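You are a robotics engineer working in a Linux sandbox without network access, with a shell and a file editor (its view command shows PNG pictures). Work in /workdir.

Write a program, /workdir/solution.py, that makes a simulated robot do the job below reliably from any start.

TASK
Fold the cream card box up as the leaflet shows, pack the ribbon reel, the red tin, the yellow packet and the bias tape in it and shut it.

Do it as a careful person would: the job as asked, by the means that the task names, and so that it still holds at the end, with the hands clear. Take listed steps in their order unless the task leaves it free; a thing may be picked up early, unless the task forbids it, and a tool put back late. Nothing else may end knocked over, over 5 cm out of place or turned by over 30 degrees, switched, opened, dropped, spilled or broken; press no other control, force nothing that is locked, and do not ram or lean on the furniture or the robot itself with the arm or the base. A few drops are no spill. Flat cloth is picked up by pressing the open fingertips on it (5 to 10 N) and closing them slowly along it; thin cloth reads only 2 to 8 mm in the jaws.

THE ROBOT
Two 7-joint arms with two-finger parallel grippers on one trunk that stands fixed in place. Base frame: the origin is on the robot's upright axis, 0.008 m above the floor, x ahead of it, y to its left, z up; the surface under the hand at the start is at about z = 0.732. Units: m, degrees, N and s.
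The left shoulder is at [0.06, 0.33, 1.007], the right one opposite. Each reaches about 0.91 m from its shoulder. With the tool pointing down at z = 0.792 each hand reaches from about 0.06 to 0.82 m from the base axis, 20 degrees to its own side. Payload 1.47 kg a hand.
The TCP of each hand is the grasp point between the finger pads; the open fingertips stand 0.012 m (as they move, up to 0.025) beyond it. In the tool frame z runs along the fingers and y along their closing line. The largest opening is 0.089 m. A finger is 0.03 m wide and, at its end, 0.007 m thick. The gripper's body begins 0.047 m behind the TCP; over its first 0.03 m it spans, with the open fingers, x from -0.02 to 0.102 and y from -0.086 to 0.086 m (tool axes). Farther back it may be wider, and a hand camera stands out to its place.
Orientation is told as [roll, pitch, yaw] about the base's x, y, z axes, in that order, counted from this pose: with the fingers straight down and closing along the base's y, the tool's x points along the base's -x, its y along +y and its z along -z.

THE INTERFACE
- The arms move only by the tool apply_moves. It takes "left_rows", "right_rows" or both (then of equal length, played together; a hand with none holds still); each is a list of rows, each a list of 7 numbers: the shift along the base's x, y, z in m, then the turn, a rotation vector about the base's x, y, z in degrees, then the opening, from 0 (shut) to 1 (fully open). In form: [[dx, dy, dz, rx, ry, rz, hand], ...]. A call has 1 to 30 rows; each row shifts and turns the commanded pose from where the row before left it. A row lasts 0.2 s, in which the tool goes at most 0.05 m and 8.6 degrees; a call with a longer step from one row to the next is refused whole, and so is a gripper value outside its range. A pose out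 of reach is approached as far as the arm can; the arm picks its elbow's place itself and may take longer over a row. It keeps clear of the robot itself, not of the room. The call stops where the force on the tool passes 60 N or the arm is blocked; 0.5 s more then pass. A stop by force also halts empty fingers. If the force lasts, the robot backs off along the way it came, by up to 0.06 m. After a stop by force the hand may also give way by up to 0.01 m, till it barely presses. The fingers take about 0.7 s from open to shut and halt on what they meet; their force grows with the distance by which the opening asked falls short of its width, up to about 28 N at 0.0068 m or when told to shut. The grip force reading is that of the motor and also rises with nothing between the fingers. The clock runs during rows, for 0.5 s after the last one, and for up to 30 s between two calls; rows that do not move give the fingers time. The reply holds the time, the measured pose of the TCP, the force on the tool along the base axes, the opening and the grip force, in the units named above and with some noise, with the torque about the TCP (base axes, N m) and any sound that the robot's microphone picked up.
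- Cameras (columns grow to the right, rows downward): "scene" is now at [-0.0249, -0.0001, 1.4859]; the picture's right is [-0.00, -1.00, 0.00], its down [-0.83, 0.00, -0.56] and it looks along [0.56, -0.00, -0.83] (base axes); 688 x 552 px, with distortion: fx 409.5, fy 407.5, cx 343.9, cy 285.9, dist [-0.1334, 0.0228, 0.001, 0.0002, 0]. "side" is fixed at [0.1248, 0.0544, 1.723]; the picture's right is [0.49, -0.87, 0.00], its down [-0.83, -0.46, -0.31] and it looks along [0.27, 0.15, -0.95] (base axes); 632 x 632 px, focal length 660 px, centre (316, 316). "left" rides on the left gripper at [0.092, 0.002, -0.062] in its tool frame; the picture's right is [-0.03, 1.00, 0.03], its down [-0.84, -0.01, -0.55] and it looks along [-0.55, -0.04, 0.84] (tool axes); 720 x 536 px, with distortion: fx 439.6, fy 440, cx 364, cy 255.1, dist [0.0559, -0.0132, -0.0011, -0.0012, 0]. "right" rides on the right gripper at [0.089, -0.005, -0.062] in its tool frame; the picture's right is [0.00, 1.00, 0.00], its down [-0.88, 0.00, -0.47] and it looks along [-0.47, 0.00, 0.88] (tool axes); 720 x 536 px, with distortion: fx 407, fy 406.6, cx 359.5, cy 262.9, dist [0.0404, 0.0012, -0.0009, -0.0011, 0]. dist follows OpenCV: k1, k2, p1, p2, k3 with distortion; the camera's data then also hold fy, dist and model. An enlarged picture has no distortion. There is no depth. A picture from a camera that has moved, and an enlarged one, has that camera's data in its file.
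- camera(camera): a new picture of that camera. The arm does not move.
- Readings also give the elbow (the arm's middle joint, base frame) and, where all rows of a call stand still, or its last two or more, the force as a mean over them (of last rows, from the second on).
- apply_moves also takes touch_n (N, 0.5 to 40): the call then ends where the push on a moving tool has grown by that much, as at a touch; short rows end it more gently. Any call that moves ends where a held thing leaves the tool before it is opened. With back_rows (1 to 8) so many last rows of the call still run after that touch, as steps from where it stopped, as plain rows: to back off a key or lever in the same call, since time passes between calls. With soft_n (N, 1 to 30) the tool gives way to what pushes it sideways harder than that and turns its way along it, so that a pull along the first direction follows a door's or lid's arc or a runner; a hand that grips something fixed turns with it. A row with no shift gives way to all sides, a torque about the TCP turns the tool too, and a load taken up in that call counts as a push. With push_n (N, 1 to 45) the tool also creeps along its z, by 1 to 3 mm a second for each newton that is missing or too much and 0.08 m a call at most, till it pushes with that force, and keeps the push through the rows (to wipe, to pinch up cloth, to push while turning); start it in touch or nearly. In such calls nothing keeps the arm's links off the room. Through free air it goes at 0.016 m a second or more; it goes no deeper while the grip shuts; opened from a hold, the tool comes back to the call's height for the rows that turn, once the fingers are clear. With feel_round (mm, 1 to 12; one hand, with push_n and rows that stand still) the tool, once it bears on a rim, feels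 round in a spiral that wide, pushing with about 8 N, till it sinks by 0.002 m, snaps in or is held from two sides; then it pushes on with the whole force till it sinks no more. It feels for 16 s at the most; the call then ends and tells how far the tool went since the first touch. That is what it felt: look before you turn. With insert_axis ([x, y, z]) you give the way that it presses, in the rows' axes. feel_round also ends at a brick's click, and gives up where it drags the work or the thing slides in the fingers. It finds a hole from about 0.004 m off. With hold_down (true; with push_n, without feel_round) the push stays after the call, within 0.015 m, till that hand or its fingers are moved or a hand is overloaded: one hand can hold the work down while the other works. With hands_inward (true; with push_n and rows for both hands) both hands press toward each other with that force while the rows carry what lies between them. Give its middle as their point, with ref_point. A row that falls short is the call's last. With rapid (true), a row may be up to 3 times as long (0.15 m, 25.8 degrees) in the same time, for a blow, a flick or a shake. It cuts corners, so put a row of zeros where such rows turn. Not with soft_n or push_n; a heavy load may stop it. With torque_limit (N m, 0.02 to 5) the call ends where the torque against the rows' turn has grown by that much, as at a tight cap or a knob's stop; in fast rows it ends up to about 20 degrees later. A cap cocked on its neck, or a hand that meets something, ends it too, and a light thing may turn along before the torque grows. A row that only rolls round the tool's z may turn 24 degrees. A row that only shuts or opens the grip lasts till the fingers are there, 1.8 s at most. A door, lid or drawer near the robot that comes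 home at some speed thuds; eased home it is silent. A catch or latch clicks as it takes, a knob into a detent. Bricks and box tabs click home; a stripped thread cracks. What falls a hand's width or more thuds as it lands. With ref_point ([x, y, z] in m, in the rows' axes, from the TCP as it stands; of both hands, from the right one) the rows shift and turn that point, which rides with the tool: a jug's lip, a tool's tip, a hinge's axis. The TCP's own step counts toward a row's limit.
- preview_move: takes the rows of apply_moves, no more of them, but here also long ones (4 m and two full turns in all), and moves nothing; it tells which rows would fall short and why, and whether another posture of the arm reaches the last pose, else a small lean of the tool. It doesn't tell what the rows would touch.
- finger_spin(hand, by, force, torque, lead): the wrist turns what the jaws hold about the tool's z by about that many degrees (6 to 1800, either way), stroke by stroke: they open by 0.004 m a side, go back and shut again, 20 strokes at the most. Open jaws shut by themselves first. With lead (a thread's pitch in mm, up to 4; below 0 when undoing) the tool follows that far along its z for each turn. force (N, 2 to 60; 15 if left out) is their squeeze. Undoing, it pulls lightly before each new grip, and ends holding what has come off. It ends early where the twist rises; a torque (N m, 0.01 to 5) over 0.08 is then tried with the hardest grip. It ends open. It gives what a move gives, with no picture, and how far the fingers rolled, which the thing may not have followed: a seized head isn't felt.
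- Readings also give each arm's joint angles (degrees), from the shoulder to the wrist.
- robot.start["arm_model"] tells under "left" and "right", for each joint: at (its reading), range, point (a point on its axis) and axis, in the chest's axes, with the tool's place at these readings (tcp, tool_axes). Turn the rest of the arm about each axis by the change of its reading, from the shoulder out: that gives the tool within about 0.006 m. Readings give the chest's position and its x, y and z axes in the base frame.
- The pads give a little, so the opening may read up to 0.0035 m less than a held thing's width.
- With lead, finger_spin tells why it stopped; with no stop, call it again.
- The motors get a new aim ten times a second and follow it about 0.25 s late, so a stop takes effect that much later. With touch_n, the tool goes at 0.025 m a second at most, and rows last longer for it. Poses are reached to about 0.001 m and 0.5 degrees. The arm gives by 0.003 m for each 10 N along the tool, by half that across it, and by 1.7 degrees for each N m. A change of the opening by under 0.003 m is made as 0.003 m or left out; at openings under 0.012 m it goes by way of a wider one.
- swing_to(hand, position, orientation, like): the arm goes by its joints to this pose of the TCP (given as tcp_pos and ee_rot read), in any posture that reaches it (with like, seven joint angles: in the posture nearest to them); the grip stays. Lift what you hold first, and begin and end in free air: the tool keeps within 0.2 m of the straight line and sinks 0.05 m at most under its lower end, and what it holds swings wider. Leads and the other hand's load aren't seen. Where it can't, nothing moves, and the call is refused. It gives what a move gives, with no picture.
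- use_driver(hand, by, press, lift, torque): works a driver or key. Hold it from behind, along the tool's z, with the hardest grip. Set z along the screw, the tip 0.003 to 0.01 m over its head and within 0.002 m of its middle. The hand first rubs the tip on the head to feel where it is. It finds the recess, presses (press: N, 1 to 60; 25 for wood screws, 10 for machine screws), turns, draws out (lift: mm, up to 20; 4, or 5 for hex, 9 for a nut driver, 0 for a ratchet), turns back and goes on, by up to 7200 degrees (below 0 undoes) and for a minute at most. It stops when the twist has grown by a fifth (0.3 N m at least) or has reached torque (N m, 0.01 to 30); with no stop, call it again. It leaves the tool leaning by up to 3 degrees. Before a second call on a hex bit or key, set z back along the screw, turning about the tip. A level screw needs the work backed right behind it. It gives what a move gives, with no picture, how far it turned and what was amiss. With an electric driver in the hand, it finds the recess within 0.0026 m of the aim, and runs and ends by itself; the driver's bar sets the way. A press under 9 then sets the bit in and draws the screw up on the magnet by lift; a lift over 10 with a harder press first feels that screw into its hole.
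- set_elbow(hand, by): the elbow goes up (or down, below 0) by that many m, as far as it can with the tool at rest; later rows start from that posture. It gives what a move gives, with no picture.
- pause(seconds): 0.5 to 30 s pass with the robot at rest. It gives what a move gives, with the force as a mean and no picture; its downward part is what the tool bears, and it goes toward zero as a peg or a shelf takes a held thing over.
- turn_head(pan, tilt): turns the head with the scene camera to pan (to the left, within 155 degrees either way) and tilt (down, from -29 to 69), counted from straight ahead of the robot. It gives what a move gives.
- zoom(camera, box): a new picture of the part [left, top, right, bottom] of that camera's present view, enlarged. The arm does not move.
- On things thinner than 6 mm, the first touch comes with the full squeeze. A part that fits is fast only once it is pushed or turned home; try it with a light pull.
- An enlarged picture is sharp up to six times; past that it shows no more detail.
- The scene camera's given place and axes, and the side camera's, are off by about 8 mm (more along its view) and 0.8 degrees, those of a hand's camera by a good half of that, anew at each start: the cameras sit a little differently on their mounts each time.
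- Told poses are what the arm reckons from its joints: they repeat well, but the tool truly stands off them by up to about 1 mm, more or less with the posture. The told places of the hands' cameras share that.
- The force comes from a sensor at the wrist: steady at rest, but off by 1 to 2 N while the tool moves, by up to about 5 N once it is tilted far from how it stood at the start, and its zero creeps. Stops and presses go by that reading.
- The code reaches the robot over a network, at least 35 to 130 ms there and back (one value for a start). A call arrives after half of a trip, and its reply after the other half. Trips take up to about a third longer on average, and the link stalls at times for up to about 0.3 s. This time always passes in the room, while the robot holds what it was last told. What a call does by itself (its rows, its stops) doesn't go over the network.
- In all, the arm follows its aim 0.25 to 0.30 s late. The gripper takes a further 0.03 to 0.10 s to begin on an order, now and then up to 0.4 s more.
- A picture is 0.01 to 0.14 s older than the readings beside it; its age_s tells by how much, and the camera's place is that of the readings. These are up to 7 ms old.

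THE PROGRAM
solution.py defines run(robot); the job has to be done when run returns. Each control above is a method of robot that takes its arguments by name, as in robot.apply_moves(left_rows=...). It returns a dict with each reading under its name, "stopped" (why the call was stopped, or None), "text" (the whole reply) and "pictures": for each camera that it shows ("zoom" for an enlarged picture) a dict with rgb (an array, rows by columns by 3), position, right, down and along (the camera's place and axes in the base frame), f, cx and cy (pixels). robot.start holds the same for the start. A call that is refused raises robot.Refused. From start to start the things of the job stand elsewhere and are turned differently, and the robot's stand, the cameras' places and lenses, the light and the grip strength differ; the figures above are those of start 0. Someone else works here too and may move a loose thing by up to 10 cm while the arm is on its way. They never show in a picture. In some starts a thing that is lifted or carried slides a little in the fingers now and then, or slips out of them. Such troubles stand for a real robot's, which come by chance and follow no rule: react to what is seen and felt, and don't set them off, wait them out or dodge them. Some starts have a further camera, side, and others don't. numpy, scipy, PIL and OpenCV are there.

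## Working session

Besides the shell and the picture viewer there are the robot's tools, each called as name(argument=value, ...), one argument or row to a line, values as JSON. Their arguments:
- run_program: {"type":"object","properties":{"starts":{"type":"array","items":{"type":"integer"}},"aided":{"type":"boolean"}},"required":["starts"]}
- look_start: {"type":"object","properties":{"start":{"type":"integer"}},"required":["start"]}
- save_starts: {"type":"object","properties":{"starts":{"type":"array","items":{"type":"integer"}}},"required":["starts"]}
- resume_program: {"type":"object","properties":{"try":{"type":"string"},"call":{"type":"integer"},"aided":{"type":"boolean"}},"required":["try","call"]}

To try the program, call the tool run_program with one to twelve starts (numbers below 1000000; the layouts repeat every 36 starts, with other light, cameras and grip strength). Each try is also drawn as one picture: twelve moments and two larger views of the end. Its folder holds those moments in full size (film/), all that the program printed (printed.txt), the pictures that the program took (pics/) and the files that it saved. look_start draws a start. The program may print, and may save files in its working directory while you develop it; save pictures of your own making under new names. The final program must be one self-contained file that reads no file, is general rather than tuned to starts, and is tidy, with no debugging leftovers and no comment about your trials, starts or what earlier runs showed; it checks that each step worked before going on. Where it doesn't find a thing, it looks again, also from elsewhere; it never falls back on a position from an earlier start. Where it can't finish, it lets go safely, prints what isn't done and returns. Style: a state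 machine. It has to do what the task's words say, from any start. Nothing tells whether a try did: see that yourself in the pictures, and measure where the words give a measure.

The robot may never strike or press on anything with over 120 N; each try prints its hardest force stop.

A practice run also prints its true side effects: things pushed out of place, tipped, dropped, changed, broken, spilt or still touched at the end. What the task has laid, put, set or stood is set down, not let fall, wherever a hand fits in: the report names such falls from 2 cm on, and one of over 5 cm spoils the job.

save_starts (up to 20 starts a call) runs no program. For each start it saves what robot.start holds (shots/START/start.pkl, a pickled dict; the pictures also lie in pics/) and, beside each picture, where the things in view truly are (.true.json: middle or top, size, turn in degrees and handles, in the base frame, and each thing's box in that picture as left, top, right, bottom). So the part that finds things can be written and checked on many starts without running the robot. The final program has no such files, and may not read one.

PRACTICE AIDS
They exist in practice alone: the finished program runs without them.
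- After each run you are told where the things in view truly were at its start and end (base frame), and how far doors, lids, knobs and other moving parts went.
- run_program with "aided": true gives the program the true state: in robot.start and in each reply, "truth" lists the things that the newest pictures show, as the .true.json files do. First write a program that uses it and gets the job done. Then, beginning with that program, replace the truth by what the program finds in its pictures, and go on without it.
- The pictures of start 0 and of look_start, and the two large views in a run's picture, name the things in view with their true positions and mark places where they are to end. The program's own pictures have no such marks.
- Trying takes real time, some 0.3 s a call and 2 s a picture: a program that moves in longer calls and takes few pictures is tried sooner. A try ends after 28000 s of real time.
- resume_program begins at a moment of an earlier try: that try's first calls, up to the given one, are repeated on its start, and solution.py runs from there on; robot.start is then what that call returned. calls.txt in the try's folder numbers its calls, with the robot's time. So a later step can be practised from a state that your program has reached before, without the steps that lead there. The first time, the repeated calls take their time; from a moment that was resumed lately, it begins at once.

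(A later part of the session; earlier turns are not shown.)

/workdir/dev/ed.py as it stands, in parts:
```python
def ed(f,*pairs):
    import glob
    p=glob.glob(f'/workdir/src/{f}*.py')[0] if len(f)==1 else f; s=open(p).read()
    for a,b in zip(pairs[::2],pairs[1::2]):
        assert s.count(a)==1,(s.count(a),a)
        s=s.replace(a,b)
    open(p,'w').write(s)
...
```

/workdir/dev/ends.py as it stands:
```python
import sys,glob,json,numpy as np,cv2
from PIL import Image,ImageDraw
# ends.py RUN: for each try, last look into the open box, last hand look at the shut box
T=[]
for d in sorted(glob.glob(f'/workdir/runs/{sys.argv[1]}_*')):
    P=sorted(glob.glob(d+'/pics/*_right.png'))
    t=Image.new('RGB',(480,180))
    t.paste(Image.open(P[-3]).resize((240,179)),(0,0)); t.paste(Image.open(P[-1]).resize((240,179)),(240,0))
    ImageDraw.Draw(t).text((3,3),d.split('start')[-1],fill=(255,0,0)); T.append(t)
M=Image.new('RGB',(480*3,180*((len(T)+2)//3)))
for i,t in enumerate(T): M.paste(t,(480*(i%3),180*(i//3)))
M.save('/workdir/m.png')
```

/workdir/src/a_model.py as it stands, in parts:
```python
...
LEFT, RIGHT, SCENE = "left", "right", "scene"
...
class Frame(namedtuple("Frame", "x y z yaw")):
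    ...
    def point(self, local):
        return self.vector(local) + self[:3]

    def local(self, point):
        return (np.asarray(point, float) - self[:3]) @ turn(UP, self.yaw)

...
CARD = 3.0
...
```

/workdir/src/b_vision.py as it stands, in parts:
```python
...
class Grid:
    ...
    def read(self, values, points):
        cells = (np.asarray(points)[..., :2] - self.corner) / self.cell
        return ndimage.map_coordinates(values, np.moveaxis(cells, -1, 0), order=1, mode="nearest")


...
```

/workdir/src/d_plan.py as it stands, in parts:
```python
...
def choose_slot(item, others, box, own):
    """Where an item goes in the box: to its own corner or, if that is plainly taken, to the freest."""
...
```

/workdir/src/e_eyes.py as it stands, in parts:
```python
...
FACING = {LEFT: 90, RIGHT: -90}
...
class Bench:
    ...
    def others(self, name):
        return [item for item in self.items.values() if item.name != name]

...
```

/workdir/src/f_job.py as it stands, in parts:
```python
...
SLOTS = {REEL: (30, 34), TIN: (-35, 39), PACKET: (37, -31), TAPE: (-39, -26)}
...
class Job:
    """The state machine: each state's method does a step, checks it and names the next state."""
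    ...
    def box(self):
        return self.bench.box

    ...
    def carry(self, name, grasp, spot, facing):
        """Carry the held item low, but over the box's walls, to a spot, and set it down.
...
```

```bash
cd /workdir && ls runs | tail -15 && for d in $(ls -d runs/193* | head -12); do echo "== $d"; cat $d/printed.txt | head -40; done
```

```text
192_start1186
192_start1188
192_start1190
193_start1192
193_start1193
193_start1194
193_start1195
193_start1196
193_start1197
193_start1198
193_start1199
193_start1200
193_start1201
193_start1202
193_start1203
== runs/193_start1192
The box is folded, packed and shut.
== runs/193_start1193
Setback in packing the items: the bias tape met something on its way down.
Setback in packing the items: the bias tape met something on its way down.
Setback in packing the items: the bias tape met something on its way down.
Setback in packing the items: the bias tape met something on its way down.
Setback in packing the items: the bias tape met something on its way down.
The box is folded, packed and shut.
== runs/193_start1194
The box is folded, packed and shut.
== runs/193_start1195
The box is folded, packed and shut.
== runs/193_start1196
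The box is folded, packed and shut.
== runs/193_start1197
Setback in packing the items: the bias tape met something on its way down.
Setback in packing the items: the bias tape met something on its way down.
Setback in packing the items: the bias tape met something on its way down.
Setback in packing the items: the bias tape met something on its way down.
Setback in packing the items: the bias tape met something on its way down.
The box is folded, packed and shut.
== runs/193_start1198
The box is folded, packed and shut.
== runs/193_start1199
The box is folded, packed and shut.
== runs/193_start1200
The box is folded, packed and shut.
== runs/193_start1201
Setback in packing the items: the bias tape is not in the fingers.
Setback in packing the items: the bias tape met something on its way down.
Setback in packing the items: the bias tape met something on its way down.
Setback in packing the items: the bias tape met something on its way down.
Setback in packing the items: the bias tape met something on its way down.
Setback in packing the items: the bias tape cannot be seen from close by.
Setback in packing the items: the bias tape cannot be seen from close by.
Setback in packing the items: the bias tape cannot be seen from close by.
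The box is folded, packed and shut.
== runs/193_start1202
The box is folded, packed and shut.
== runs/193_start1203
The box is folded, packed and shut.
```

```bash
cd /workdir && python3 dev/ends.py 193; sed -n 1,140p src/f_job.py
```

```text
# ---------------------------------------------------------------- the job

WALL_TOP = 57
WALLS = {0: 86.5, 180: 86.5, -90: 78}
EAR_SPLAY = -17
SET_TIME = 8
CREASE_TORQUE = 210
RIM_LOAD, RIM_LEAN = 22, 38
TABS = 2
PINCHED = 1.2
SQUEEZE = 4
SLOTS = {REEL: (30, 34), TIN: (-35, 39), PACKET: (37, -31), TAPE: (-39, -26)}


class State(Enum):
    SURVEY = "finding the blank and the items"
    PLACE_BLANK = "laying the blank within reach"
    SIDES = "folding up the sides"
    BACK_EARS = "folding in the back ears"
    FRONT_EARS = "folding in the front ears"
    FRONT_WALL = "folding up the front wall"
    INNER_WALL = "rolling the inner wall into its slots"
    PLACE_TRAY = "bringing the lid within reach"
    WINGS = "folding up the lid's wings"
    FLAP = "folding up the lid's flap"
    BACK_WALL = "folding up the back wall and the lid"
    PACK = "packing the items"
    SHUT = "shutting the lid"
    DONE = "done"


SLIP_PRONE = (State.SIDES, State.FRONT_WALL, State.WINGS, State.FLAP, State.PACK)
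RETRIES = {state: 10 if state in SLIP_PRONE else 4 for state in State}


class Job:
    """The state machine: each state's method does a step, checks it and names the next state."""

    def __init__(self, robot):
        self.arms = Arms(robot)
        self.bench = Bench(self.arms)
        self.state = State.SURVEY
        self.setbacks = Counter()
        self.seats, self.widths = {}, {}
        self.shunned = {name: [] for name in SLOTS}
        self.slots = {name: itertools.cycle([(u, v), (0.88 * u, 0.88 * v)]) for name, (u, v) in SLOTS.items()}
        self.tried, self.placed, self.cornered = set(), set(), set()
        self.rim = -67.5

    @property
    def box(self):
        return self.bench.box

    @property
    def effort(self):
        """Creases are pressed harder when a step is tried again."""
        return 1 + 0.15 * min(self.setbacks[self.state], 2)

    @property
    def make_do(self):
        """When packing has gone wrong often, an item may lie anywhere in the box, also on another."""
        return self.setbacks[State.PACK] > 4

    def run(self):
        upset = False
        try:
            while self.state is not State.DONE and self.setbacks[self.state] <= RETRIES[self.state]:
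                try:
                    if upset:
                        self.recover()
                    self.state, upset = getattr(self, self.state.name.lower())(), False
                except Setback as setback:
                    print(f"Setback in {self.state.value}: {setback}.")
                    self.setbacks[self.state] += 1
                    upset = True
        finally:
            self.finish()

    def recover(self):
        self.let_go()
        if self.state is State.SURVEY:
            self.bench.turn_head()
        else:
            self.bench.find_again()

    def finish(self):
        if self.arms.cracks:
            print("A crack was heard: something may be damaged.")
        if self.state is State.DONE:
            print("The box is folded, packed and shut.")
            return
        states = list(State)
        print("Not done:", "; ".join(state.value for state in states[states.index(self.state):-1]) + ".")
        with contextlib.suppress(Setback):
            self.let_go()

    def let_go(self):
        """Set down what is held and draw the hands up and apart, the one that holds the box last."""
        if self.arms.carrying:
            self.set_down()
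        for hand in sorted(HANDS, key=lambda hand: hand in self.seats):
            self.unload(hand)
            if PINCHED < self.arms.pose(hand).opening < 15:
                self.arms.move(hand, [self.arms.aim[hand]._replace(opening=40)], settle=3)
            self.arms.work_free(hand, self.box.z + 110)
            above = self.arms.aim[hand].no_lower_than(self.box.z + 260)
            above = above._replace(position=within_reach(hand, above.position, UPRIGHT_REACH))
            self.arms.move(hand, [above.shifted(20 * heading(self.box.yaw + FACING[hand]))], pace=20)
            self.arms.resync(hand)

    # ------------------------------------------------------------ shared moves

    def travel(self, hand, goal):
        self.arms.travel(hand, goal, self.box.z + CLEAR_HEIGHT)

    def against(self, hand, pose, force):
        return self.arms.against(hand, pose, self.box.vector(force))

    def force(self, hand):
        return self.arms.force(hand) @ turn(UP, self.box.yaw)

    def hold(self, hand, v, lean, load, height):
        """Press the box down with shut fingers on its middle line, leaning away from the other hand."""
        tip = Tip(self.box, FACING[hand], SHUT, lean * heading(FACING[hand]))
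        seat = tip.at((0, v, height + 13 * sin(lean)))
        self.travel(hand, seat.shifted(5 * UP))
        self.seats[hand] = seat
        self.arms.move(hand, [self.against(hand, seat, load * UP)], pace=5, settle=2)

    def off_seat(self, hand):
        return (self.arms.pose(hand).position - self.seats[hand].position) @ turn(UP, self.box.yaw)

    def check_seat(self, hand):
        if abs(self.off_seat(hand)[2]) > 4:
            raise Setback("the holding hand is not on the box")

    def brace(self, hand, force):
        """Press on the seat, ready for the sideways push of the other hand."""
```

View /workdir/m.png

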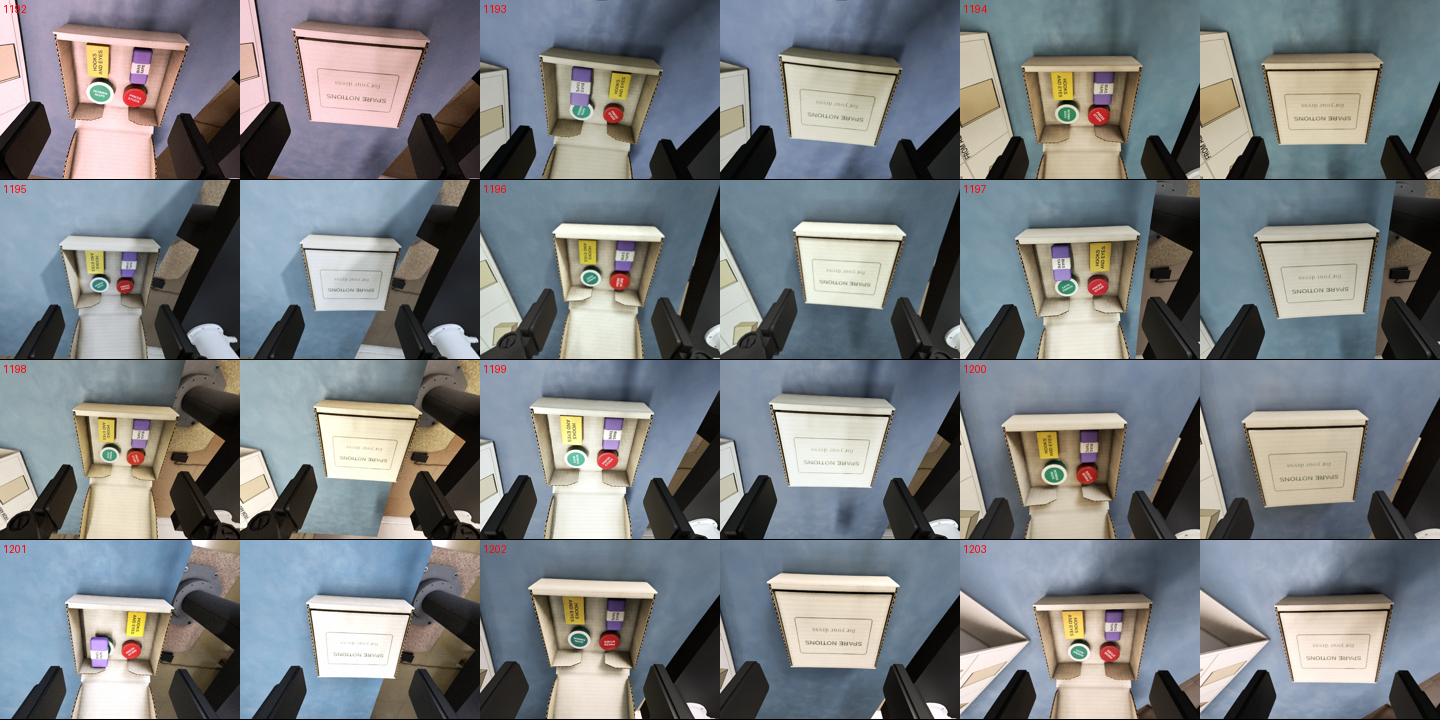

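```bash
cd /workdir && sed -n 500,712p src/f_job.py
```

```text
        """Clamp the flat blank lightly between a pad of each hand, edge to edge, and slide it."""
        edges = {LEFT: np.array([-123, 138.1, 0]), RIGHT: np.array([-83, -192.2, 0])}
        outward = {hand: heading(FACING[hand]) for hand in HANDS}
        pads = {hand: Tip(self.box, 0, OPEN, 3 * outward[hand], -OPEN / 2 * outward[hand][1]) for hand in HANDS}

        def play(steps, **options):
            self.arms.move_both({hand: [
                self.arms.against(hand, pads[hand].at(edges[hand] + gap * outward[hand] + height * UP, frame=box),
                                  box.vector(push * outward[hand] + support * UP))
                for box, gap, height, push, support in steps] for hand in HANDS}, **options)

        for hand in HANDS:
            self.travel(hand, pads[hand].at(edges[hand] + 5 * outward[hand] + 6 * UP))
        # The edge is only just higher than a pad's end, so each hand feels the table for itself.
        play([(self.box, 5, 0, 0, 5)], pace=3, settle=2)
        edges = {hand: edge + UP * pads[hand].where(self.arms.pose(hand)) for hand, edge in edges.items()}
        play([(self.box, 2, 0, 1, 3), (self.box, -1, 0, 3, 3)], pace=3, settle=2)
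        for lift, support in ((0, 3), (1.2, 0), (1, 0)):
            edges = {hand: pads[hand].where(self.arms.pose(hand)) for hand in HANDS}
            play([(self.box, 0, lift, 5.5, support)], settle=3)
        way = self.way_to(place)
        for first in range(0, len(way), 6):
            if min(self.force(hand) @ outward[hand] for hand in HANDS) < 1.5:
                raise Setback("the blank is not between the pads")
            play([(box, 0, 0.5, 5.5, 0) for box in way[first:first + 6]], settle=2)
            self.bench.box = way[first:first + 6][-1]
        play([(place, 0, 0.5, 0, 0), (place, 4, 0.5, 0, 0), (place, 5, 12, 0, 0)], pace=4)

    def draw_tray(self, place):
        """Take the tray by its front wall and slide it."""
        tip, grip = Tip(self.box, 0, 6), (0, -78, 35)
        self.travel(RIGHT, tip.at(grip, opening=40))
        self.arms.move(RIGHT, [tip.at(grip)], settle=4)
        if self.arms.pose(RIGHT).opening < 6.5:
            self.arms.move(RIGHT, [tip.at(grip, opening=40)], settle=2)
            raise Setback("the front wall is not in the fingers")
        self.arms.move(RIGHT, [tip.at(grip, frame=box) for box in self.way_to(place)], settle=1)
        self.bench.box = place
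        self.arms.move(RIGHT, [tip.at(grip, frame=place, opening=40)], settle=2)

    # ------------------------------------------------------------ moving the items

    def plan_grasp(self, name, former=None):
        bench = self.bench
        return choose_grasp(bench.items[name], bench.others(name), bench.room, bench.from_obstacles,
                            lambda points: bench.from_walls(name, points), self.shunned[name], former)

    def home_in(self, name):
        """Hover over an item, till it is seen to lie right under the fingers."""
        bench, grasp = self.bench, None
        view = bench.view_from(RIGHT, bench.items[name].centre + 120 * UP, self.plan_grasp(name).facing)
        for _ in range(5):
            seen = name in bench.measure_items(view)
            if not seen:
                self.shunned[name] += [grasp.facing] if grasp else []
                bench.spot_items(bench.overview(), [name])
            grasp = self.plan_grasp(name, grasp)
            hover, aim = grasp.at(bench.items[name].centre + 60 * UP), self.arms.aim[RIGHT]
            if seen and np.linalg.norm(hover.position - aim.position) < 4 and abs(wrap(hover.facing - aim.facing)) < 8:
                return grasp
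            self.travel(RIGHT, hover)
            view = bench.view(RIGHT)
        raise Setback(f"the {name} cannot be seen from close by")

    def pick(self, name, grasp):
        """Take an item; a soft one keeps a slight dent, so no grip goes deeper than the one before."""
        sides = name, grasp.width > self.bench.items[name].width
        width = max(self.widths.get(sides, 0), grasp.width - HALO.get(name, 0))
        self.widths[sides] = self.take(name, grasp, width, grasp.width - 11)

    def take(self, name, grasp, width, narrowest):
        """Come down round an item and shut the fingers step by step till they hold it; give its width."""
        low = grasp.at(self.bench.items[name].centre)
        if self.arms.move(RIGHT, [low], pace=5, touch_n=7):
            self.shunned[name] += [grasp.facing, grasp.facing + 180]
            raise Setback(f"the fingers met something beside the {name}")
        # A deep squeeze crushes a packet, and so does a faint one: jaws that stall just short drive on hard.
        while width > narrowest:
            self.arms.move(RIGHT, [low._replace(opening=width + slack) for slack in (2, 2, 2, -SQUEEZE)], settle=3)
            if self.arms.grip(RIGHT) > (8 if name in ROUND else 3.5):
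                self.arms.carrying = True
                self.shunned[name].clear()
                return width
            width = min(self.arms.pose(RIGHT).opening, width - 1.5)
        self.arms.move(RIGHT, [low], settle=2)
        raise Setback(f"the {name} is not in the fingers")

    def carry(self, name, grasp, spot, facing):
        """Carry the held item low, but over the box's walls, to a spot, and set it down.

        If it meets something on its way down, it is taken back.
        """
        item, start, path = self.bench.items[name], self.arms.aim[RIGHT], []
        goal = grasp._replace(facing=facing, opening=start.opening).at(spot)
        for pose in [start] * 2 + self.arms.track(RIGHT, [goal], 20, 8):
            over_box = outside([(90, -85, 335)], self.box, pose.position) < item.length / 2 + 45
            path.append(pose.shifted(UP * (WALL_TOP + 12 if over_box and "front" in self.bench.folds else 32)))
        self.arms.move(RIGHT, path, pace=20, settle=1)
        if self.arms.grip(RIGHT) < 1:
            raise Setback(f"the {name} slipped out of the fingers")
        self.arms.move(RIGHT, [goal.shifted(-4 * UP)], pace=5, touch_n=4)
        if self.arms.pose(RIGHT).position[2] > goal.position[2] + (25 if self.make_do else 13):
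            self.bench.note_obstacle(spot)
            self.arms.move(RIGHT, path[-1:] + path[::-1], pace=20, settle=1)
            raise Setback(f"the {name} met something on its way down")
        self.release()
        self.bench.items[name] = item._replace(centre=spot, yaw=item.yaw + facing - grasp.facing)

    def set_down(self):
        """If the item is still in the fingers, lower it till it stands on something, and leave it."""
        aim = self.arms.aim[RIGHT]
        self.arms.carrying = False
        if self.arms.grip(RIGHT) >= 1:
            self.arms.move(RIGHT, [aim.shifted((self.box.z - aim.position[2]) * UP)], pace=5, touch_n=4)
            self.release()

    def release(self):
        """Open just enough to leave the item, and rise."""
        self.arms.carrying = False
        loose = self.arms.aim[RIGHT]._replace(opening=self.arms.pose(RIGHT).opening + 9)
        self.arms.move(RIGHT, [loose], settle=3)
        self.arms.move(RIGHT, [loose.shifted(70 * UP)], pace=20)

    def parking_spot(self, name, clear=None):
        """A free spot on the table, clear of the box's way or else of its present place."""
        bench = self.bench
        if clear is None:
            clear = clearance(LID_STAGE, self.box, self.box, WORKSPACE.xy)
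        return choose_parking(bench.items[name], bench.others(name), bench.room, clear, bench.from_obstacles)

    def park(self, name, grasp, clear=None):
        """Set the held item down on a free spot, turned so that it is easy to take again."""
        spot, yaw = self.parking_spot(name, clear), self.bench.items[name].yaw
        spin = 0 if name in ROUND else wrap(bearing(spot - SHOULDER[RIGHT]) - 90 - yaw, 180)
        self.carry(name, grasp, spot, allowed_facing(RIGHT, spot, grasp.facing + spin))

    def lay_flat(self, name):
        """If an item has fallen upright against a wall, take it by its flanks and tip it over on the table."""
        middle = self.bench.middle_of(name)
        if middle is None or middle[2] < ITEM_HEIGHT + 6:
            return
        beyond, side = max((heading(side) @ middle - wall, side) for side, wall in WALLS.items())
        if abs(beyond) > 35:
            return
        away = side + 180 * (beyond < 0)
        centre = self.box.point(middle * (1, 1, 0) + max(0, 23 - abs(beyond)) * heading(away))
        item = self.bench.items[name] = self.bench.items[name]._replace(centre=centre)
        space = 2 * (52 - abs(middle @ heading(side + 90))) if beyond < 0 else OPEN
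        opening, height = np.clip(space, item.width + 9, item.length + 18), min(middle[2] - 2, 38)
        grasp = Grasp(allowed_facing(RIGHT, centre, self.box.yaw + away), 0, item.width, opening, height)
        self.travel(RIGHT, grasp.at(centre + 60 * UP))
        self.take(name, grasp, opening - 2, 16)
        spot = self.parking_spot(name)
        self.carry(name, grasp._replace(pitch=-35, height=height - 12), spot, bearing(spot - SHOULDER[RIGHT]))

    def is_cornered(self, name, grasp):
        """Whether an item lies in the box where the fingers do not fit between it and the walls."""
        item, reach = self.bench.items[name], grasp.opening / 2 + 18
        fingers = Frame(*item.centre, grasp.facing).point([(x, y, 0) for x in (-15, 15) for y in (-reach, reach)])
        return self.bench.in_box(item) and self.bench.from_walls(name, fingers).min() < 0

    def nudge(self, name):
        """Slide an item a little way off the walls, with the fingertips lightly on its top."""
        tip, start = Tip(self.box, FACING[RIGHT]), self.box.local(self.bench.items[name].centre) * (1, 1, 0)
        start -= at_most(start, 8)
        self.travel(RIGHT, tip.at(start + (WALL_TOP + 10) * UP))
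        if self.arms.move(RIGHT, [tip.at(start + (ITEM_HEIGHT + 10) * UP)], pace=3, touch_n=4):
            raise Setback(f"the fingertips met something above the {name}")
        self.arms.move(RIGHT, [tip.at(start + 12 * UP)], pace=0.6, touch_n=2)
        top = tip.where(self.arms.pose(RIGHT))[2] * UP
        self.arms.move(RIGHT, [self.against(RIGHT, tip.at(spot + top), 3 * UP)
                               for spot in (start, start - at_most(start, 18))], pace=3, settle=1)
        self.arms.rise(RIGHT, self.box.z + CLEAR_HEIGHT)

    def clears_lid(self, name):
        """Whether an item lies clear of where the wings and the flap will go."""
        lining, _ = along_outline(np.array([(80, -67, 0), (80, 76, 0), (-80, 76, 0), (-80, -67, 0)]))
        return self.bench.items[name].distance(self.box.point(lining)).min() > 0

    def is_packed(self, name):
        """An item that fell into the box is set down anew, unless it is cornered."""
        in_place = (name in self.placed or self.make_do) and self.clears_lid(name)
        return self.bench.in_box(self.bench.items[name]) and (in_place or name in self.cornered)

    def pack(self):
        """Move one item; the state comes again till a look into the box shows all four."""
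        bench = self.bench
        sure = self.cornered.union(bench.measure_items(bench.locate(RIGHT, -60)))
        unsure = [name for name in SLOTS if self.is_packed(name) and name not in sure]
        if unsure:
            bench.spot_items(bench.overview(), unsure)
        name = next((name for name in SLOTS if not self.is_packed(name)), None)
        if name is None:
            return State.SHUT
        self.placed.discard(name)
        if name in self.tried and len(self.shunned[name]) < 4:
            self.lay_flat(name)
        self.tried.add(name)
        grasp = self.home_in(name)
        if self.is_cornered(name, grasp):
            if not self.clears_lid(name):
                self.nudge(name)
            self.cornered.add(name)
            return State.PACK
        self.pick(name, grasp)
        if grasp.pitch or grasp.width > bench.items[name].width:
            self.park(name, grasp)
        else:
            slot = choose_slot(bench.items[name], bench.others(name), self.box, next(self.slots[name]))
            self.carry(name, grasp, slot, self.box.yaw + FACING[RIGHT])
            self.placed.add(name)
        return State.PACK
```

```bash
cd /workdir && cat src/e_eyes.py
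```

```text
# ---------------------------------------------------------------- keeping track of things

CLEAR_HEIGHT = 130
FACING = {LEFT: 90, RIGHT: -90}
HEAD_POSES = ((0, 56), (20, 52), (-20, 52), (0, 42))
TABLE_TOP = circle((600, 40, TABLE_Z), 600)
LOOKOUT = np.array([500, -200, TABLE_Z + 290])


class Bench:
    """What is known of the table, the box and the items, and the looks that keep it true."""

    def __init__(self, arms):
        self.arms = arms
        self.cameras, self.folds, self.items = {}, {}, {}
        self.box = Frame(520, 100, TABLE_Z, 0)
        self.room = self.from_obstacles = None
        self.head_poses = itertools.cycle(HEAD_POSES)

    def view(self, camera):
        return View(self.cameras[camera], self.arms.call("camera", camera=camera)["pictures"][camera])

    def head_view(self, outline):
        """An enlarged picture, from the head, of what lies within an outline."""
        scene = self.view(SCENE)
        pixels = scene.project(outline)
        corners = np.clip([pixels.min(0), pixels.max(0)], 0, scene.rgb.shape[1::-1])
        reply = self.arms.call("zoom", camera=SCENE, box=corners.astype(int).ravel().tolist())
        return View(scene.camera, reply["pictures"]["zoom"])

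    def turn_head(self):
        pan, tilt = next(self.head_poses)
        self.arms.call("turn_head", pan=pan, tilt=tilt)

    def view_from(self, hand, position, facing):
        position = within_reach(hand, position, UPRIGHT_REACH)
        pose = Pose(position, allowed_facing(hand, position, facing), UPRIGHT, OPEN)
        self.arms.travel(hand, pose, self.box.z + CLEAR_HEIGHT)
        return self.view(hand)

    def view_over(self, hand, v):
        return self.view_from(hand, self.box.point((0, v, 190)), self.box.yaw + FACING[hand])

    def overview(self):
        for hand in HANDS:
            self.arms.stand_aside(hand)
        return self.head_view(TABLE_TOP)

    def further_views(self):
        """The table with the head turned this way and that, and then from the right hand."""
        for _ in HEAD_POSES[1:]:
            self.turn_head()
            yield self.overview()
        yield self.view_from(RIGHT, LOOKOUT, FACING[RIGHT])

    def survey(self):
        """Find the flat blank, feel its height, calibrate the cameras on it and map the table."""
        self.cameras = {SCENE: Camera(1), LEFT: Camera(0.6), RIGHT: Camera(0.6)}
        scene = self.overview()
        ahead = abs(WORKSPACE.xy - (560, 120)).max(-1) <= 260
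        scene.learn_colours(ahead, ahead)
        self.box = search_box(scene, Frame(520, 100, TABLE_Z, 0), {}, 350, 180)
        if fit_box(scene, self.box, {}).match.share < 0.3:
            raise Setback("the blank is not in view")
        views = [self.head_view(circle(self.box.point((0, 60, 0)), 330))]
        self.box = self.box._replace(z=self.feel_height())
        from_blank = distance_from_blank(self.box)
        for hand, v, facing in ((RIGHT, -150, -90), (LEFT, 150, -70), (LEFT, 130, 90)):
            views.append(self.view_from(hand, self.box.point((-30, v, 210)), self.box.yaw + facing))
            views[-1].learn_colours(from_blank < -25, from_blank < 90)
        matches = [view.match(sight_box(view, self.box, {}, 70, 6).box, {}, 20) for view in views]
        for reach in (16, 8, 4, 3, 3):
            self.box, misfit = calibrate([match for match in matches if match.share > 0.3], self.box)
            matches = [view.match(self.box, {}, reach) for view in views]
        if misfit > 1.5 or sum(match.share > 0.3 for match in matches) < 3:
            raise Setback("the views of the blank disagree")
        self.room, self.from_obstacles = map_table(scene, self.box)
        self.spot_items(scene, SLOTS)

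    def feel_height(self):
        tip = Tip(self.box, FACING[LEFT])
        self.arms.travel(LEFT, tip.at((-30, 50, 35)), self.box.z + CLEAR_HEIGHT)
        if not self.arms.move(LEFT, [tip.at((-30, 50, -25))], pace=3, touch_n=3):
            raise Setback("the finger did not meet the blank")
        height = self.box.z + tip.where(self.arms.pose(LEFT))[2] - CARD
        self.arms.rise(LEFT, height + CLEAR_HEIGHT)
        self.arms.stand_aside(LEFT)
        return height

    def on_table(self, grid):
        return WORKSPACE.read(self.room, grid.xy) > -5

    def spot_items(self, scene, names):
        """Rough places of items; one that does not show in the scene is looked for from elsewhere."""
        grid = Grid((550, 0), 500, 2)
        for view in itertools.chain([scene], self.further_views()):
            found = {name: find_item(view, name, self.box.z, grid, self.on_table(grid)) for name in names}
            for name, item in found.items():
                if item:
                    self.items[name] = item._replace(length=USUAL_SIZE[name][0], width=USUAL_SIZE[name][1])
            names = [name for name, item in found.items() if not item]
            if not names:
                return
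        raise Setback("cannot see the " + " or the ".join(names))

    def locate(self, hand, v):
        """Find the box exactly, from a hand that stands over its middle line.

        Less of its outline has to show where that only confirms its place.
        """
        for _ in range(3):
            view = self.view_over(hand, v)
            box, match, doubt = sight_box(view, self.box, self.folds, 110, 21)
            shift = span(np.subtract(box, self.box))
            if match.share < (0.2 if shift < 6 else 0.33) or doubt > 3:
                break
            self.box = box
            if shift < 20:
                return view
        raise Setback("the box is not where it was")

    def check_fold(self, name, least, hand, v):
        """See that a panel which was folded square has stayed up."""
        self.folds[name] = 89
        view = self.locate(hand, v)
        self.folds[name] = measure_fold(view, self.box, self.folds, name)
        if self.folds[name] < least:
            raise Setback(f"the {name[0]} sprang back")

    def check_lid(self):
        """See from the head that the back wall and the lid have stayed up."""
        scene = self.overview()
        self.folds = max(({**self.folds, "back": angle, "lid": angle / 3} for angle in range(0, 71, 3)),
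                         key=lambda folds: scene.match(self.box, folds, 3).share)
        if self.folds["back"] < 33:
            raise Setback("the lid fell back")

    def find_again(self):
        """Look for the box from the head, with both hands out of the way."""
        scene = self.overview()
        box, match, _ = sight_box(scene, self.box, self.folds, 200, 60)
        if match.share > 0.2:
            self.box = box

    def in_box(self, item):
        return outside([(85, -80, 80)], self.box, item.centre) == 0

    def measure_items(self, view):
        """Update the items that show whole near where they were; give their names."""
        seen = []
        for name, known in self.items.items():
            grid = Grid(known.centre, 150, 1)
            item = find_item(view, name, self.box.z + CARD * self.in_box(known), grid, self.on_table(grid))
            if item and item.whole and view.shows(item.centre + UP * ITEM_HEIGHT, item.length / 2 + 4):
                self.items[name] = item
                seen.append(name)
        return seen

    def middle_of(self, name):
        """An item's middle in the box frame, as the head and the right hand see it together, or None."""
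        scene = self.overview()
        self.spot_items(scene, [name])
        centre = self.items[name].centre
        views = [scene, self.view_from(RIGHT, centre + 190 * UP, self.box.yaw + FACING[RIGHT])]
        grid = Grid(centre, 100, 1)
        middle = find_middle(views, name, self.box.z, grid, self.on_table(grid))
        return None if middle is None else self.box.local(middle)

    def others(self, name):
        return [item for item in self.items.values() if item.name != name]

    def note_obstacle(self, spot):
        """Keep later parking spots half a hand's radius off this one."""
        around = span(WORKSPACE.xy - spot[:2]) + HAND_RADIUS / 2
        self.from_obstacles = np.minimum(self.from_obstacles, around)

    def from_walls(self, name, points):
        """How far points stay on an item's side of the parts of the box that stand up."""
        if "front" not in self.folds:
            return np.full(len(points), 100.0)
        local = self.box.local(points)
        beyond = np.maximum(abs(local[:, 0]) - 86, abs(local[:, 1]) - 78)
        tray = (-beyond if self.in_box(self.items[name]) else beyond) - 4
        return np.minimum(tray, outside([(88, 100, 320)], self.box, points))
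```

```bash
cd /workdir && cat build.sh && cat dev/ed.py && cat lg.sh && python3 - <<'EOF'
exec(open('/workdir/dev/ed.py').read())
ed('f', '''        self.placed.discard(name)
        if name in self.tried''', '''        self.placed.discard(name)
        in_box = [other for other in bench.others(name) if bench.in_box(other)]
        if name in self.tried''')
ed('f', '''            slot = choose_slot(bench.items[name], bench.others(name), self.box, next(self.slots[name]))
            self.carry(name, grasp, slot, self.box.yaw + FACING[RIGHT])
''', '''            self.carry(name, grasp, self.slot(name, in_box), self.box.yaw + FACING[RIGHT])
''')
ed('f', '''    def pack(self):
''', '''    def slot(self, name, in_box):
        """Each item has its own corner; only where one lies astray may the others have to change theirs."""
        own = next(self.slots[name])
        if all(other.name in self.placed for other in in_box):
            return self.box.point((*own, CARD))
        return choose_slot(self.bench.items[name], in_box, self.box, own)

    def pack(self):
''')
EOF
cat > dev/slotlog.py <<'EOF'
_slot0 = Job.slot
def _slot(self, name, in_box):
    f = lambda its: [(o.name[:6], self.box.local(o.centre)[:2].round().tolist(), round(o.length), round(o.width)) for o in its]
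    now = [o for o in self.bench.others(name)]
    own = SLOTS[name]
    a = self.box.local(choose_slot(self.bench.items[name], now, self.box, own))[:2].round()
    b = self.box.local(choose_slot(self.bench.items[name], in_box, self.box, own))[:2].round() if in_box else None
    print("SLOT", f([self.bench.items[name]]), "| before", f(in_box), "->", b, "| now", f([o for o in now if self.bench.in_box(o)]), "->", a)
    return _slot0(self, name, in_box)
Job.slot = _slot
EOF
./build.sh "$(cat dev/slotlog.py)" && python3 -c "import solution"
```

```text
#!/bin/bash
# build.sh [final] | build.sh [resume "RUN:CALL RUN:CALL ..."] [extra python]
cd /workdir; cat src/*.py > solution.py
[ "$1" = final ] && exit
cat dev/trace.py >> solution.py
if [ "$1" = resume ]; then python3 -c "
import pickle
R=[]
for a in '$2'.split():
    r,c=a.split(':'); R.append({**pickle.load(open(f'runs/{r}/D.pkl','rb'))['states'][int(c)],'n':int(c)})
print('RESUME=',repr(R))" >> solution.py; shift 2; fi
echo "$1" >> solution.py; python3 -c "import solution"
def ed(f,*pairs):
    import glob
    p=glob.glob(f'/workdir/src/{f}*.py')[0] if len(f)==1 else f; s=open(p).read()
    for a,b in zip(pairs[::2],pairs[1::2]):
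        assert s.count(a)==1,(s.count(a),a)
        s=s.replace(a,b)
    open(p,'w').write(s)
def between(f,a,b,new):
    import glob
    p=glob.glob(f'/workdir/src/{f}*.py')[0] if len(f)==1 else f; s=open(p).read()
    assert s.count(a)==1,(s.count(a),a); i=s.index(a); j=s.index(b,i+1)
    open(p,'w').write(s[:i]+new+s[j:])
#!/bin/bash
# lg.sh [run dir|-] [from regex] [lines]: condensed log
cd /workdir; D=runs/$1; [ -d "$D" -a -n "$1" ] || D=$(ls -d runs/* | tail -1); echo $D
sed -n "/${2:-.}/,\$p" $D/log.txt | grep -vE "^[0-9]+ (travel|view_from|stand_aside|rise|overview):[0-9]+ [^=!b]*$|^    |^  File" | cut -c1-170 | head -${3:-100}
```

run_program(
  starts=[1193,1197,1201],
  aided=true,
)

```text
start 1193: the program ran to its end; ended at 767 s after 369 calls; force stops 0; side effects: none; picture: runs/194_start1193/film.png
truly, at the start (base frame, m): cream card box middle [0.464, 0.263, 0.748], turned -12.0 degrees; ribbon reel middle [0.316, -0.017, 0.757], turned 151.0 degrees; cream card box inside top [0.464, 0.264, 0.75], turned -12.0 degrees; red tin middle [0.324, -0.182, 0.755], turned 160.0 degrees; yellow packet middle [0.594, -0.064, 0.755], turned -143.0 degrees; bias tape middle [0.481, -0.071, 0.756], turned 122.0 degrees; cream card box front wall middle [0.441, 0.157, 0.748], turned to -0.0 degrees (shut 90.0, open 0.0); cream card box right side middle [0.574, 0.239, 0.748], turned to -0.0 degrees (shut 90.0, open 0.0); cream card box back wall middle [0.487, 0.369, 0.748], turned to -0.0 degrees (shut 90.0, open 0.0); cream card box left side middle [0.353, 0.287, 0.748], turned to -0.0 degrees (shut 90.0, open 0.0); cream card box wall top middle [0.435, 0.128, 0.748], turned to -0.0 degrees (shut 90.0, open 0.0); cream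 card box right front ear middle [0.552, 0.134, 0.748], turned to -0.0 degrees (shut 90.0, open 0.0); cream card box right back ear middle [0.597, 0.344, 0.748], turned to 0.0 degrees (shut 90.0, open 0.0); cream card box left front ear middle [0.331, 0.182, 0.748], turned to -0.0 degrees (shut 90.0, open 0.0); cream card box left back ear middle [0.376, 0.392, 0.748], turned to 0.0 degrees (shut 90.0, open 0.0); cream card box inner wall middle [0.428, 0.099, 0.748], turned to -0.0 degrees (shut 90.0, open 0.0)
truly, at the end (base frame, m): cream card box middle [0.452, 0.034, 0.748], turned 6.0 degrees; ribbon reel middle [0.477, 0.069, 0.76], turned 82.0 degrees; cream card box inside top [0.452, 0.035, 0.75], turned 6.0 degrees; red tin middle [0.41, 0.069, 0.758], turned 136.0 degrees; yellow packet middle [0.492, 0.008, 0.758], turned -84.0 degrees; bias tape middle [0.415, 0.004, 0.759], turned 97.0 degrees
truly, parts that move: cream card box front wall turns from 90 (shut) to 0 (open) degrees: -0 at the start, -0 to 90.6 on the way, 89.5 at the end; cream card box right side turns from 90 (shut) to 0 (open) degrees: -0 at the start, -0 to 149.3 on the way, 89.9 at the end; cream card box back wall turns from 90 (shut) to 0 (open) degrees: -0 at the start, -0.1 to 90.5 on the way, 87.1 at the end; cream card box left side turns from 90 (shut) to 0 (open) degrees: -0 at the start, -0 to 150.6 on the way, 89.4 at the end; cream card box wall top turns from 90 (shut) to 0 (open) degrees: -0 at the start, -0.1 to 85.4 on the way, 81.2 at the end; cream card box right front ear turns from 90 (shut) to 0 (open) degrees: -0 at the start, -38.1 to 172 on the way, 89.6 at the end; cream card box right back ear turns from 90 (shut) to 0 (open) degrees: 0 at the start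, -38 to 172 on the way, 89.4 at the end; cream card box left front ear turns from 90 (shut) to 0 (open) degrees: -0 at the start, -43.8 to 172 on the way, 89.6 at the end

start 1197: the program ran to its end; ended at 744 s after 354 calls; force stops 0; side effects: none; picture: runs/194_start1197/film.png
truly, at the start (base frame, m): cream card box middle [0.403, 0.151, 0.738], turned 9.0 degrees; ribbon reel middle [0.43, -0.174, 0.747], turned -75.0 degrees; cream card box inside top [0.403, 0.153, 0.74], turned 9.0 degrees; red tin middle [0.583, -0.06, 0.747], turned -113.0 degrees; yellow packet middle [0.489, -0.13, 0.746], turned -64.0 degrees; bias tape middle [0.669, -0.028, 0.746], turned 67.0 degrees; cream card box right side middle [0.515, 0.168, 0.738], turned to -0.0 degrees (shut 90.0, open 0.0); cream card box back wall middle [0.387, 0.258, 0.738], turned to -0.0 degrees (shut 90.0, open 0.0); cream card box front wall middle [0.419, 0.044, 0.738], turned to -0.0 degrees (shut 90.0, open 0.0); cream card box right back ear middle [0.499, 0.275, 0.738], turned to 0.0 degrees (shut 90.0, open 0.0); cream card box left side middle [0.291, 0.134, 0.738], turned to -0.0 degrees (shut 90.0, open 0.0); cream card box right front ear middle [0.531, 0.062, 0.738], turned to -0.0 degrees (shut 90.0, open 0.0); cream card box wall top middle [0.424, 0.015, 0.738], turned to -0.0 degrees (shut 90.0, open 0.0); cream card box left back ear middle [0.275, 0.241, 0.738], turned to 0.0 degrees (shut 90.0, open 0.0); cream card box inner wall middle [0.428, -0.014, 0.738], turned to -0.0 degrees (shut 90.0, open 0.0); cream card box left front ear middle [0.308, 0.028, 0.738], turned to -0.0 degrees (shut 90.0, open 0.0)
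truly, at the end (base frame, m): cream card box middle [0.434, 0.042, 0.738], turned 5.0 degrees; ribbon reel middle [0.46, 0.077, 0.75], turned -144.0 degrees; cream card box inside top [0.434, 0.043, 0.74], turned 5.0 degrees; red tin middle [0.396, 0.076, 0.75], turned -138.0 degrees; yellow packet middle [0.474, 0.013, 0.749], turned -85.0 degrees; bias tape middle [0.398, 0.011, 0.749], turned 95.0 degrees; cream card box left back ear middle [0.37, 0.115, 0.765], turned to 89.5 degrees (shut 90.0, open 0.0)
truly, parts that move: cream card box right side turns from 90 (shut) to 0 (open) degrees: -0 at the start, -0 to 147.9 on the way, 89.6 at the end; cream card box back wall turns from 90 (shut) to 0 (open) degrees: -0 at the start, -0.1 to 90.5 on the way, 87.1 at the end; cream card box front wall turns from 90 (shut) to 0 (open) degrees: -0 at the start, -0 to 90.7 on the way, 89.5 at the end; cream card box right back ear turns from 90 (shut) to 0 (open) degrees: 0 at the start, -32.4 to 172 on the way, 89.4 at the end; cream card box left side turns from 90 (shut) to 0 (open) degrees: -0 at the start, -0 to 148.8 on the way, 89.5 at the end; cream card box right front ear turns from 90 (shut) to 0 (open) degrees: -0 at the start, -32.5 to 172 on the way, 89.6 at the end; cream card box wall top turns from 90 (shut) to 0 (open) degrees: -0 at the start, -0 to 89.4 on the way, 86.6 at the end; cream card box left back ear turns from 90 (shut) to 0 (open) degrees: 0 at the start, -36.3 to 172 on the way, 89.5 at the end

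start 1201: the program ran to its end; ended at 893 s after 439 calls; force stops 0; side effects: none; picture: runs/194_start1201/film.png
truly, at the start (base frame, m): cream card box middle [0.578, 0.169, 0.751], turned 0.0 degrees; ribbon reel middle [0.513, -0.054, 0.759], turned 133.0 degrees; cream card box inside top [0.578, 0.17, 0.752], turned 0.0 degrees; red tin middle [0.542, -0.157, 0.758], turned -121.0 degrees; yellow packet middle [0.651, -0.151, 0.757], turned 148.0 degrees; bias tape middle [0.764, -0.071, 0.758], turned -150.0 degrees; cream card box left side middle [0.465, 0.168, 0.751], turned to -0.0 degrees (shut 90.0, open 0.0); cream card box left back ear middle [0.464, 0.276, 0.751], turned to 0.0 degrees (shut 90.0, open 0.0); cream card box left front ear middle [0.465, 0.061, 0.751], turned to -0.0 degrees (shut 90.0, open 0.0); cream card box back wall middle [0.577, 0.277, 0.751], turned to 0.0 degrees (shut 90.0, open 0.0); cream card box front wall middle [0.578, 0.06, 0.751], turned to -0.0 degrees (shut 90.0, open 0.0); cream card box inner wall middle [0.579, 0.001, 0.751], turned to -0.0 degrees (shut 90.0, open 0.0); cream card box left lid wing middle [0.474, 0.383, 0.751], turned to 0.0 degrees (shut 90.0, open 0.0); cream card box wall top middle [0.578, 0.031, 0.751], turned to -0.0 degrees (shut 90.0, open 0.0); cream card box lid middle [0.577, 0.38, 0.751], turned to 0.0 degrees (shut 90.0, open 0.0); cream card box right side middle [0.691, 0.169, 0.751], turned to -0.0 degrees (shut 90.0, open 0.0)
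truly, at the end (base frame, m): cream card box middle [0.539, -0.047, 0.751], turned 4.0 degrees; ribbon reel middle [0.573, -0.012, 0.762], turned 121.0 degrees; cream card box inside top [0.539, -0.046, 0.752], turned 4.0 degrees; red tin middle [0.505, -0.008, 0.761], turned -132.0 degrees; yellow packet middle [0.581, -0.076, 0.76], turned 94.0 degrees; bias tape middle [0.51, -0.072, 0.761], turned -86.0 degrees
truly, parts that move: cream card box left side turns from 90 (shut) to 0 (open) degrees: -0 at the start, -0 to 148.5 on the way, 89.6 at the end; cream card box left back ear turns from 90 (shut) to 0 (open) degrees: 0 at the start, -34.9 to 171.5 on the way, 89.4 at the end; cream card box left front ear turns from 90 (shut) to 0 (open) degrees: -0 at the start, -34.9 to 168.3 on the way, 89.6 at the end; cream card box back wall turns from 90 (shut) to 0 (open) degrees: 0 at the start, -0.1 to 90.6 on the way, 87.1 at the end; cream card box front wall turns from 90 (shut) to 0 (open) degrees: -0 at the start, -0 to 90.7 on the way, 89.5 at the end; cream card box inner wall turns from 90 (shut) to 0 (open) degrees: -0 at the start, -0.2 to 126.8 on the way, 94.2 at the end; cream card box left lid wing turns from 90 (shut) to 0 (open) degrees: 0 at the start, 0 to 155.2 on the way, 91.4 at the end; cream card box wall top turns from 90 (shut) to 0 (open) degrees: -0 at the start, -0.2 to 87.7 on the way, 85 at the end
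```

```bash
cd /workdir && for d in runs/194_*; do echo "== $d"; grep -hE "SLOT|Setback|shut\." $d/printed.txt $d/log.txt | sort -u | cut -c1-330; done
```

```text
== runs/194_start1193
SLOT [('bias t', [14.0, -173.0], 70, 35)] | before [('ribbon', [30.0, 34.0], 50, 50), ('red ti', [-37.0, 40.0], 43, 43), ('yellow', [37.0, -28.0], 53, 36)] -> [-39. -26.] | now [('ribbon', [30.0, 34.0], 50, 50), ('red ti', [-37.0, 40.0], 43, 43), ('yellow', [37.0, -28.0], 53, 36)] -> [-39. -26.]
SLOT [('red ti', [-146.0, -200.0], 43, 43)] | before [('ribbon', [30.0, 34.0], 50, 50)] -> [-35.  39.] | now [('ribbon', [30.0, 34.0], 50, 50)] -> [-35.  39.]
SLOT [('ribbon', [-139.0, -34.0], 51, 51)] | before [] -> None | now [] -> [30. 34.]
SLOT [('yellow', [142.0, -141.0], 54, 36)] | before [('ribbon', [30.0, 34.0], 50, 50), ('red ti', [-37.0, 40.0], 43, 43)] -> [ 37. -31.] | now [('ribbon', [46.0, 0.0], 53, 53), ('red ti', [-37.0, 40.0], 43, 43)] -> [-37. -31.]
The box is folded, packed and shut.
== runs/194_start1197
SLOT [('bias t', [172.0, -13.0], 63, 32)] | before [('ribbon', [29.0, 35.0], 49, 49), ('red ti', [-35.0, 40.0], 44, 44), ('yellow', [37.0, -28.0], 55, 40)] -> [-39. -26.] | now [('ribbon', [29.0, 35.0], 49, 49), ('red ti', [-35.0, 40.0], 44, 44), ('yellow', [37.0, -28.0], 55, 40)] -> [-39. -26.]
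SLOT [('red ti', [142.0, -114.0], 45, 45)] | before [('ribbon', [30.0, 35.0], 50, 50)] -> [-35.  39.] | now [('ribbon', [48.0, 4.0], 50, 50)] -> [-35.  39.]
SLOT [('ribbon', [-20.0, -214.0], 50, 50)] | before [] -> None | now [] -> [30. 34.]
SLOT [('yellow', [43.0, -176.0], 59, 39)] | before [('ribbon', [30.0, 36.0], 49, 49), ('red ti', [-35.0, 40.0], 44, 44)] -> [ 37. -31.] | now [('ribbon', [33.0, -1.0], 52, 52), ('red ti', [-35.0, 40.0], 44, 44)] -> [-37. -31.]
Setback in packing the items: the bias tape is not in the fingers.
The box is folded, packed and shut.
== runs/194_start1201
SLOT [('bias t', [107.0, -133.0], 73, 37)] | before [('ribbon', [36.0, 34.0], 54, 54), ('red ti', [-32.0, 41.0], 47, 47), ('yellow', [38.0, -27.0], 54, 39)] -> [-39. -26.] | now [('ribbon', [34.0, 36.0], 54, 54), ('red ti', [-32.0, 41.0], 47, 47), ('yellow', [38.0, -27.0], 54, 39)] -> [-39. -26.]
SLOT [('bias t', [143.0, -160.0], 72, 37)] | before [('ribbon', [35.0, 35.0], 54, 54), ('red ti', [-32.0, 41.0], 47, 47), ('yellow', [38.0, -28.0], 55, 39)] -> [-39. -26.] | now [('ribbon', [35.0, 35.0], 54, 54), ('red ti', [-32.0, 41.0], 47, 47), ('yellow', [38.0, -28.0], 55, 39)] -> [-39. -26.]
SLOT [('red ti', [69.0, -193.0], 47, 47)] | before [('ribbon', [34.0, 35.0], 53, 53)] -> [-35.  39.] | now [('ribbon', [39.0, -4.0], 57, 57)] -> [-35.  39.]
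SLOT [('ribbon', [-20.0, -191.0], 55, 55)] | before [] -> None | now [] -> [30. 34.]
SLOT [('yellow', [140.0, -138.0], 58, 39)] | before [('ribbon', [35.0, 35.0], 53, 53), ('red ti', [-32.0, 41.0], 47, 47)] -> [ 37. -31.] | now [('ribbon', [50.0, -1.0], 56, 56), ('red ti', [-32.0, 41.0], 47, 47)] -> [-37. -31.]
Setback in packing the items: the move was stopped: stopped in row 10 (right hand): the held thing left the tool; the commanded pose is now the measured one.
The box is folded, packed and shut.
```

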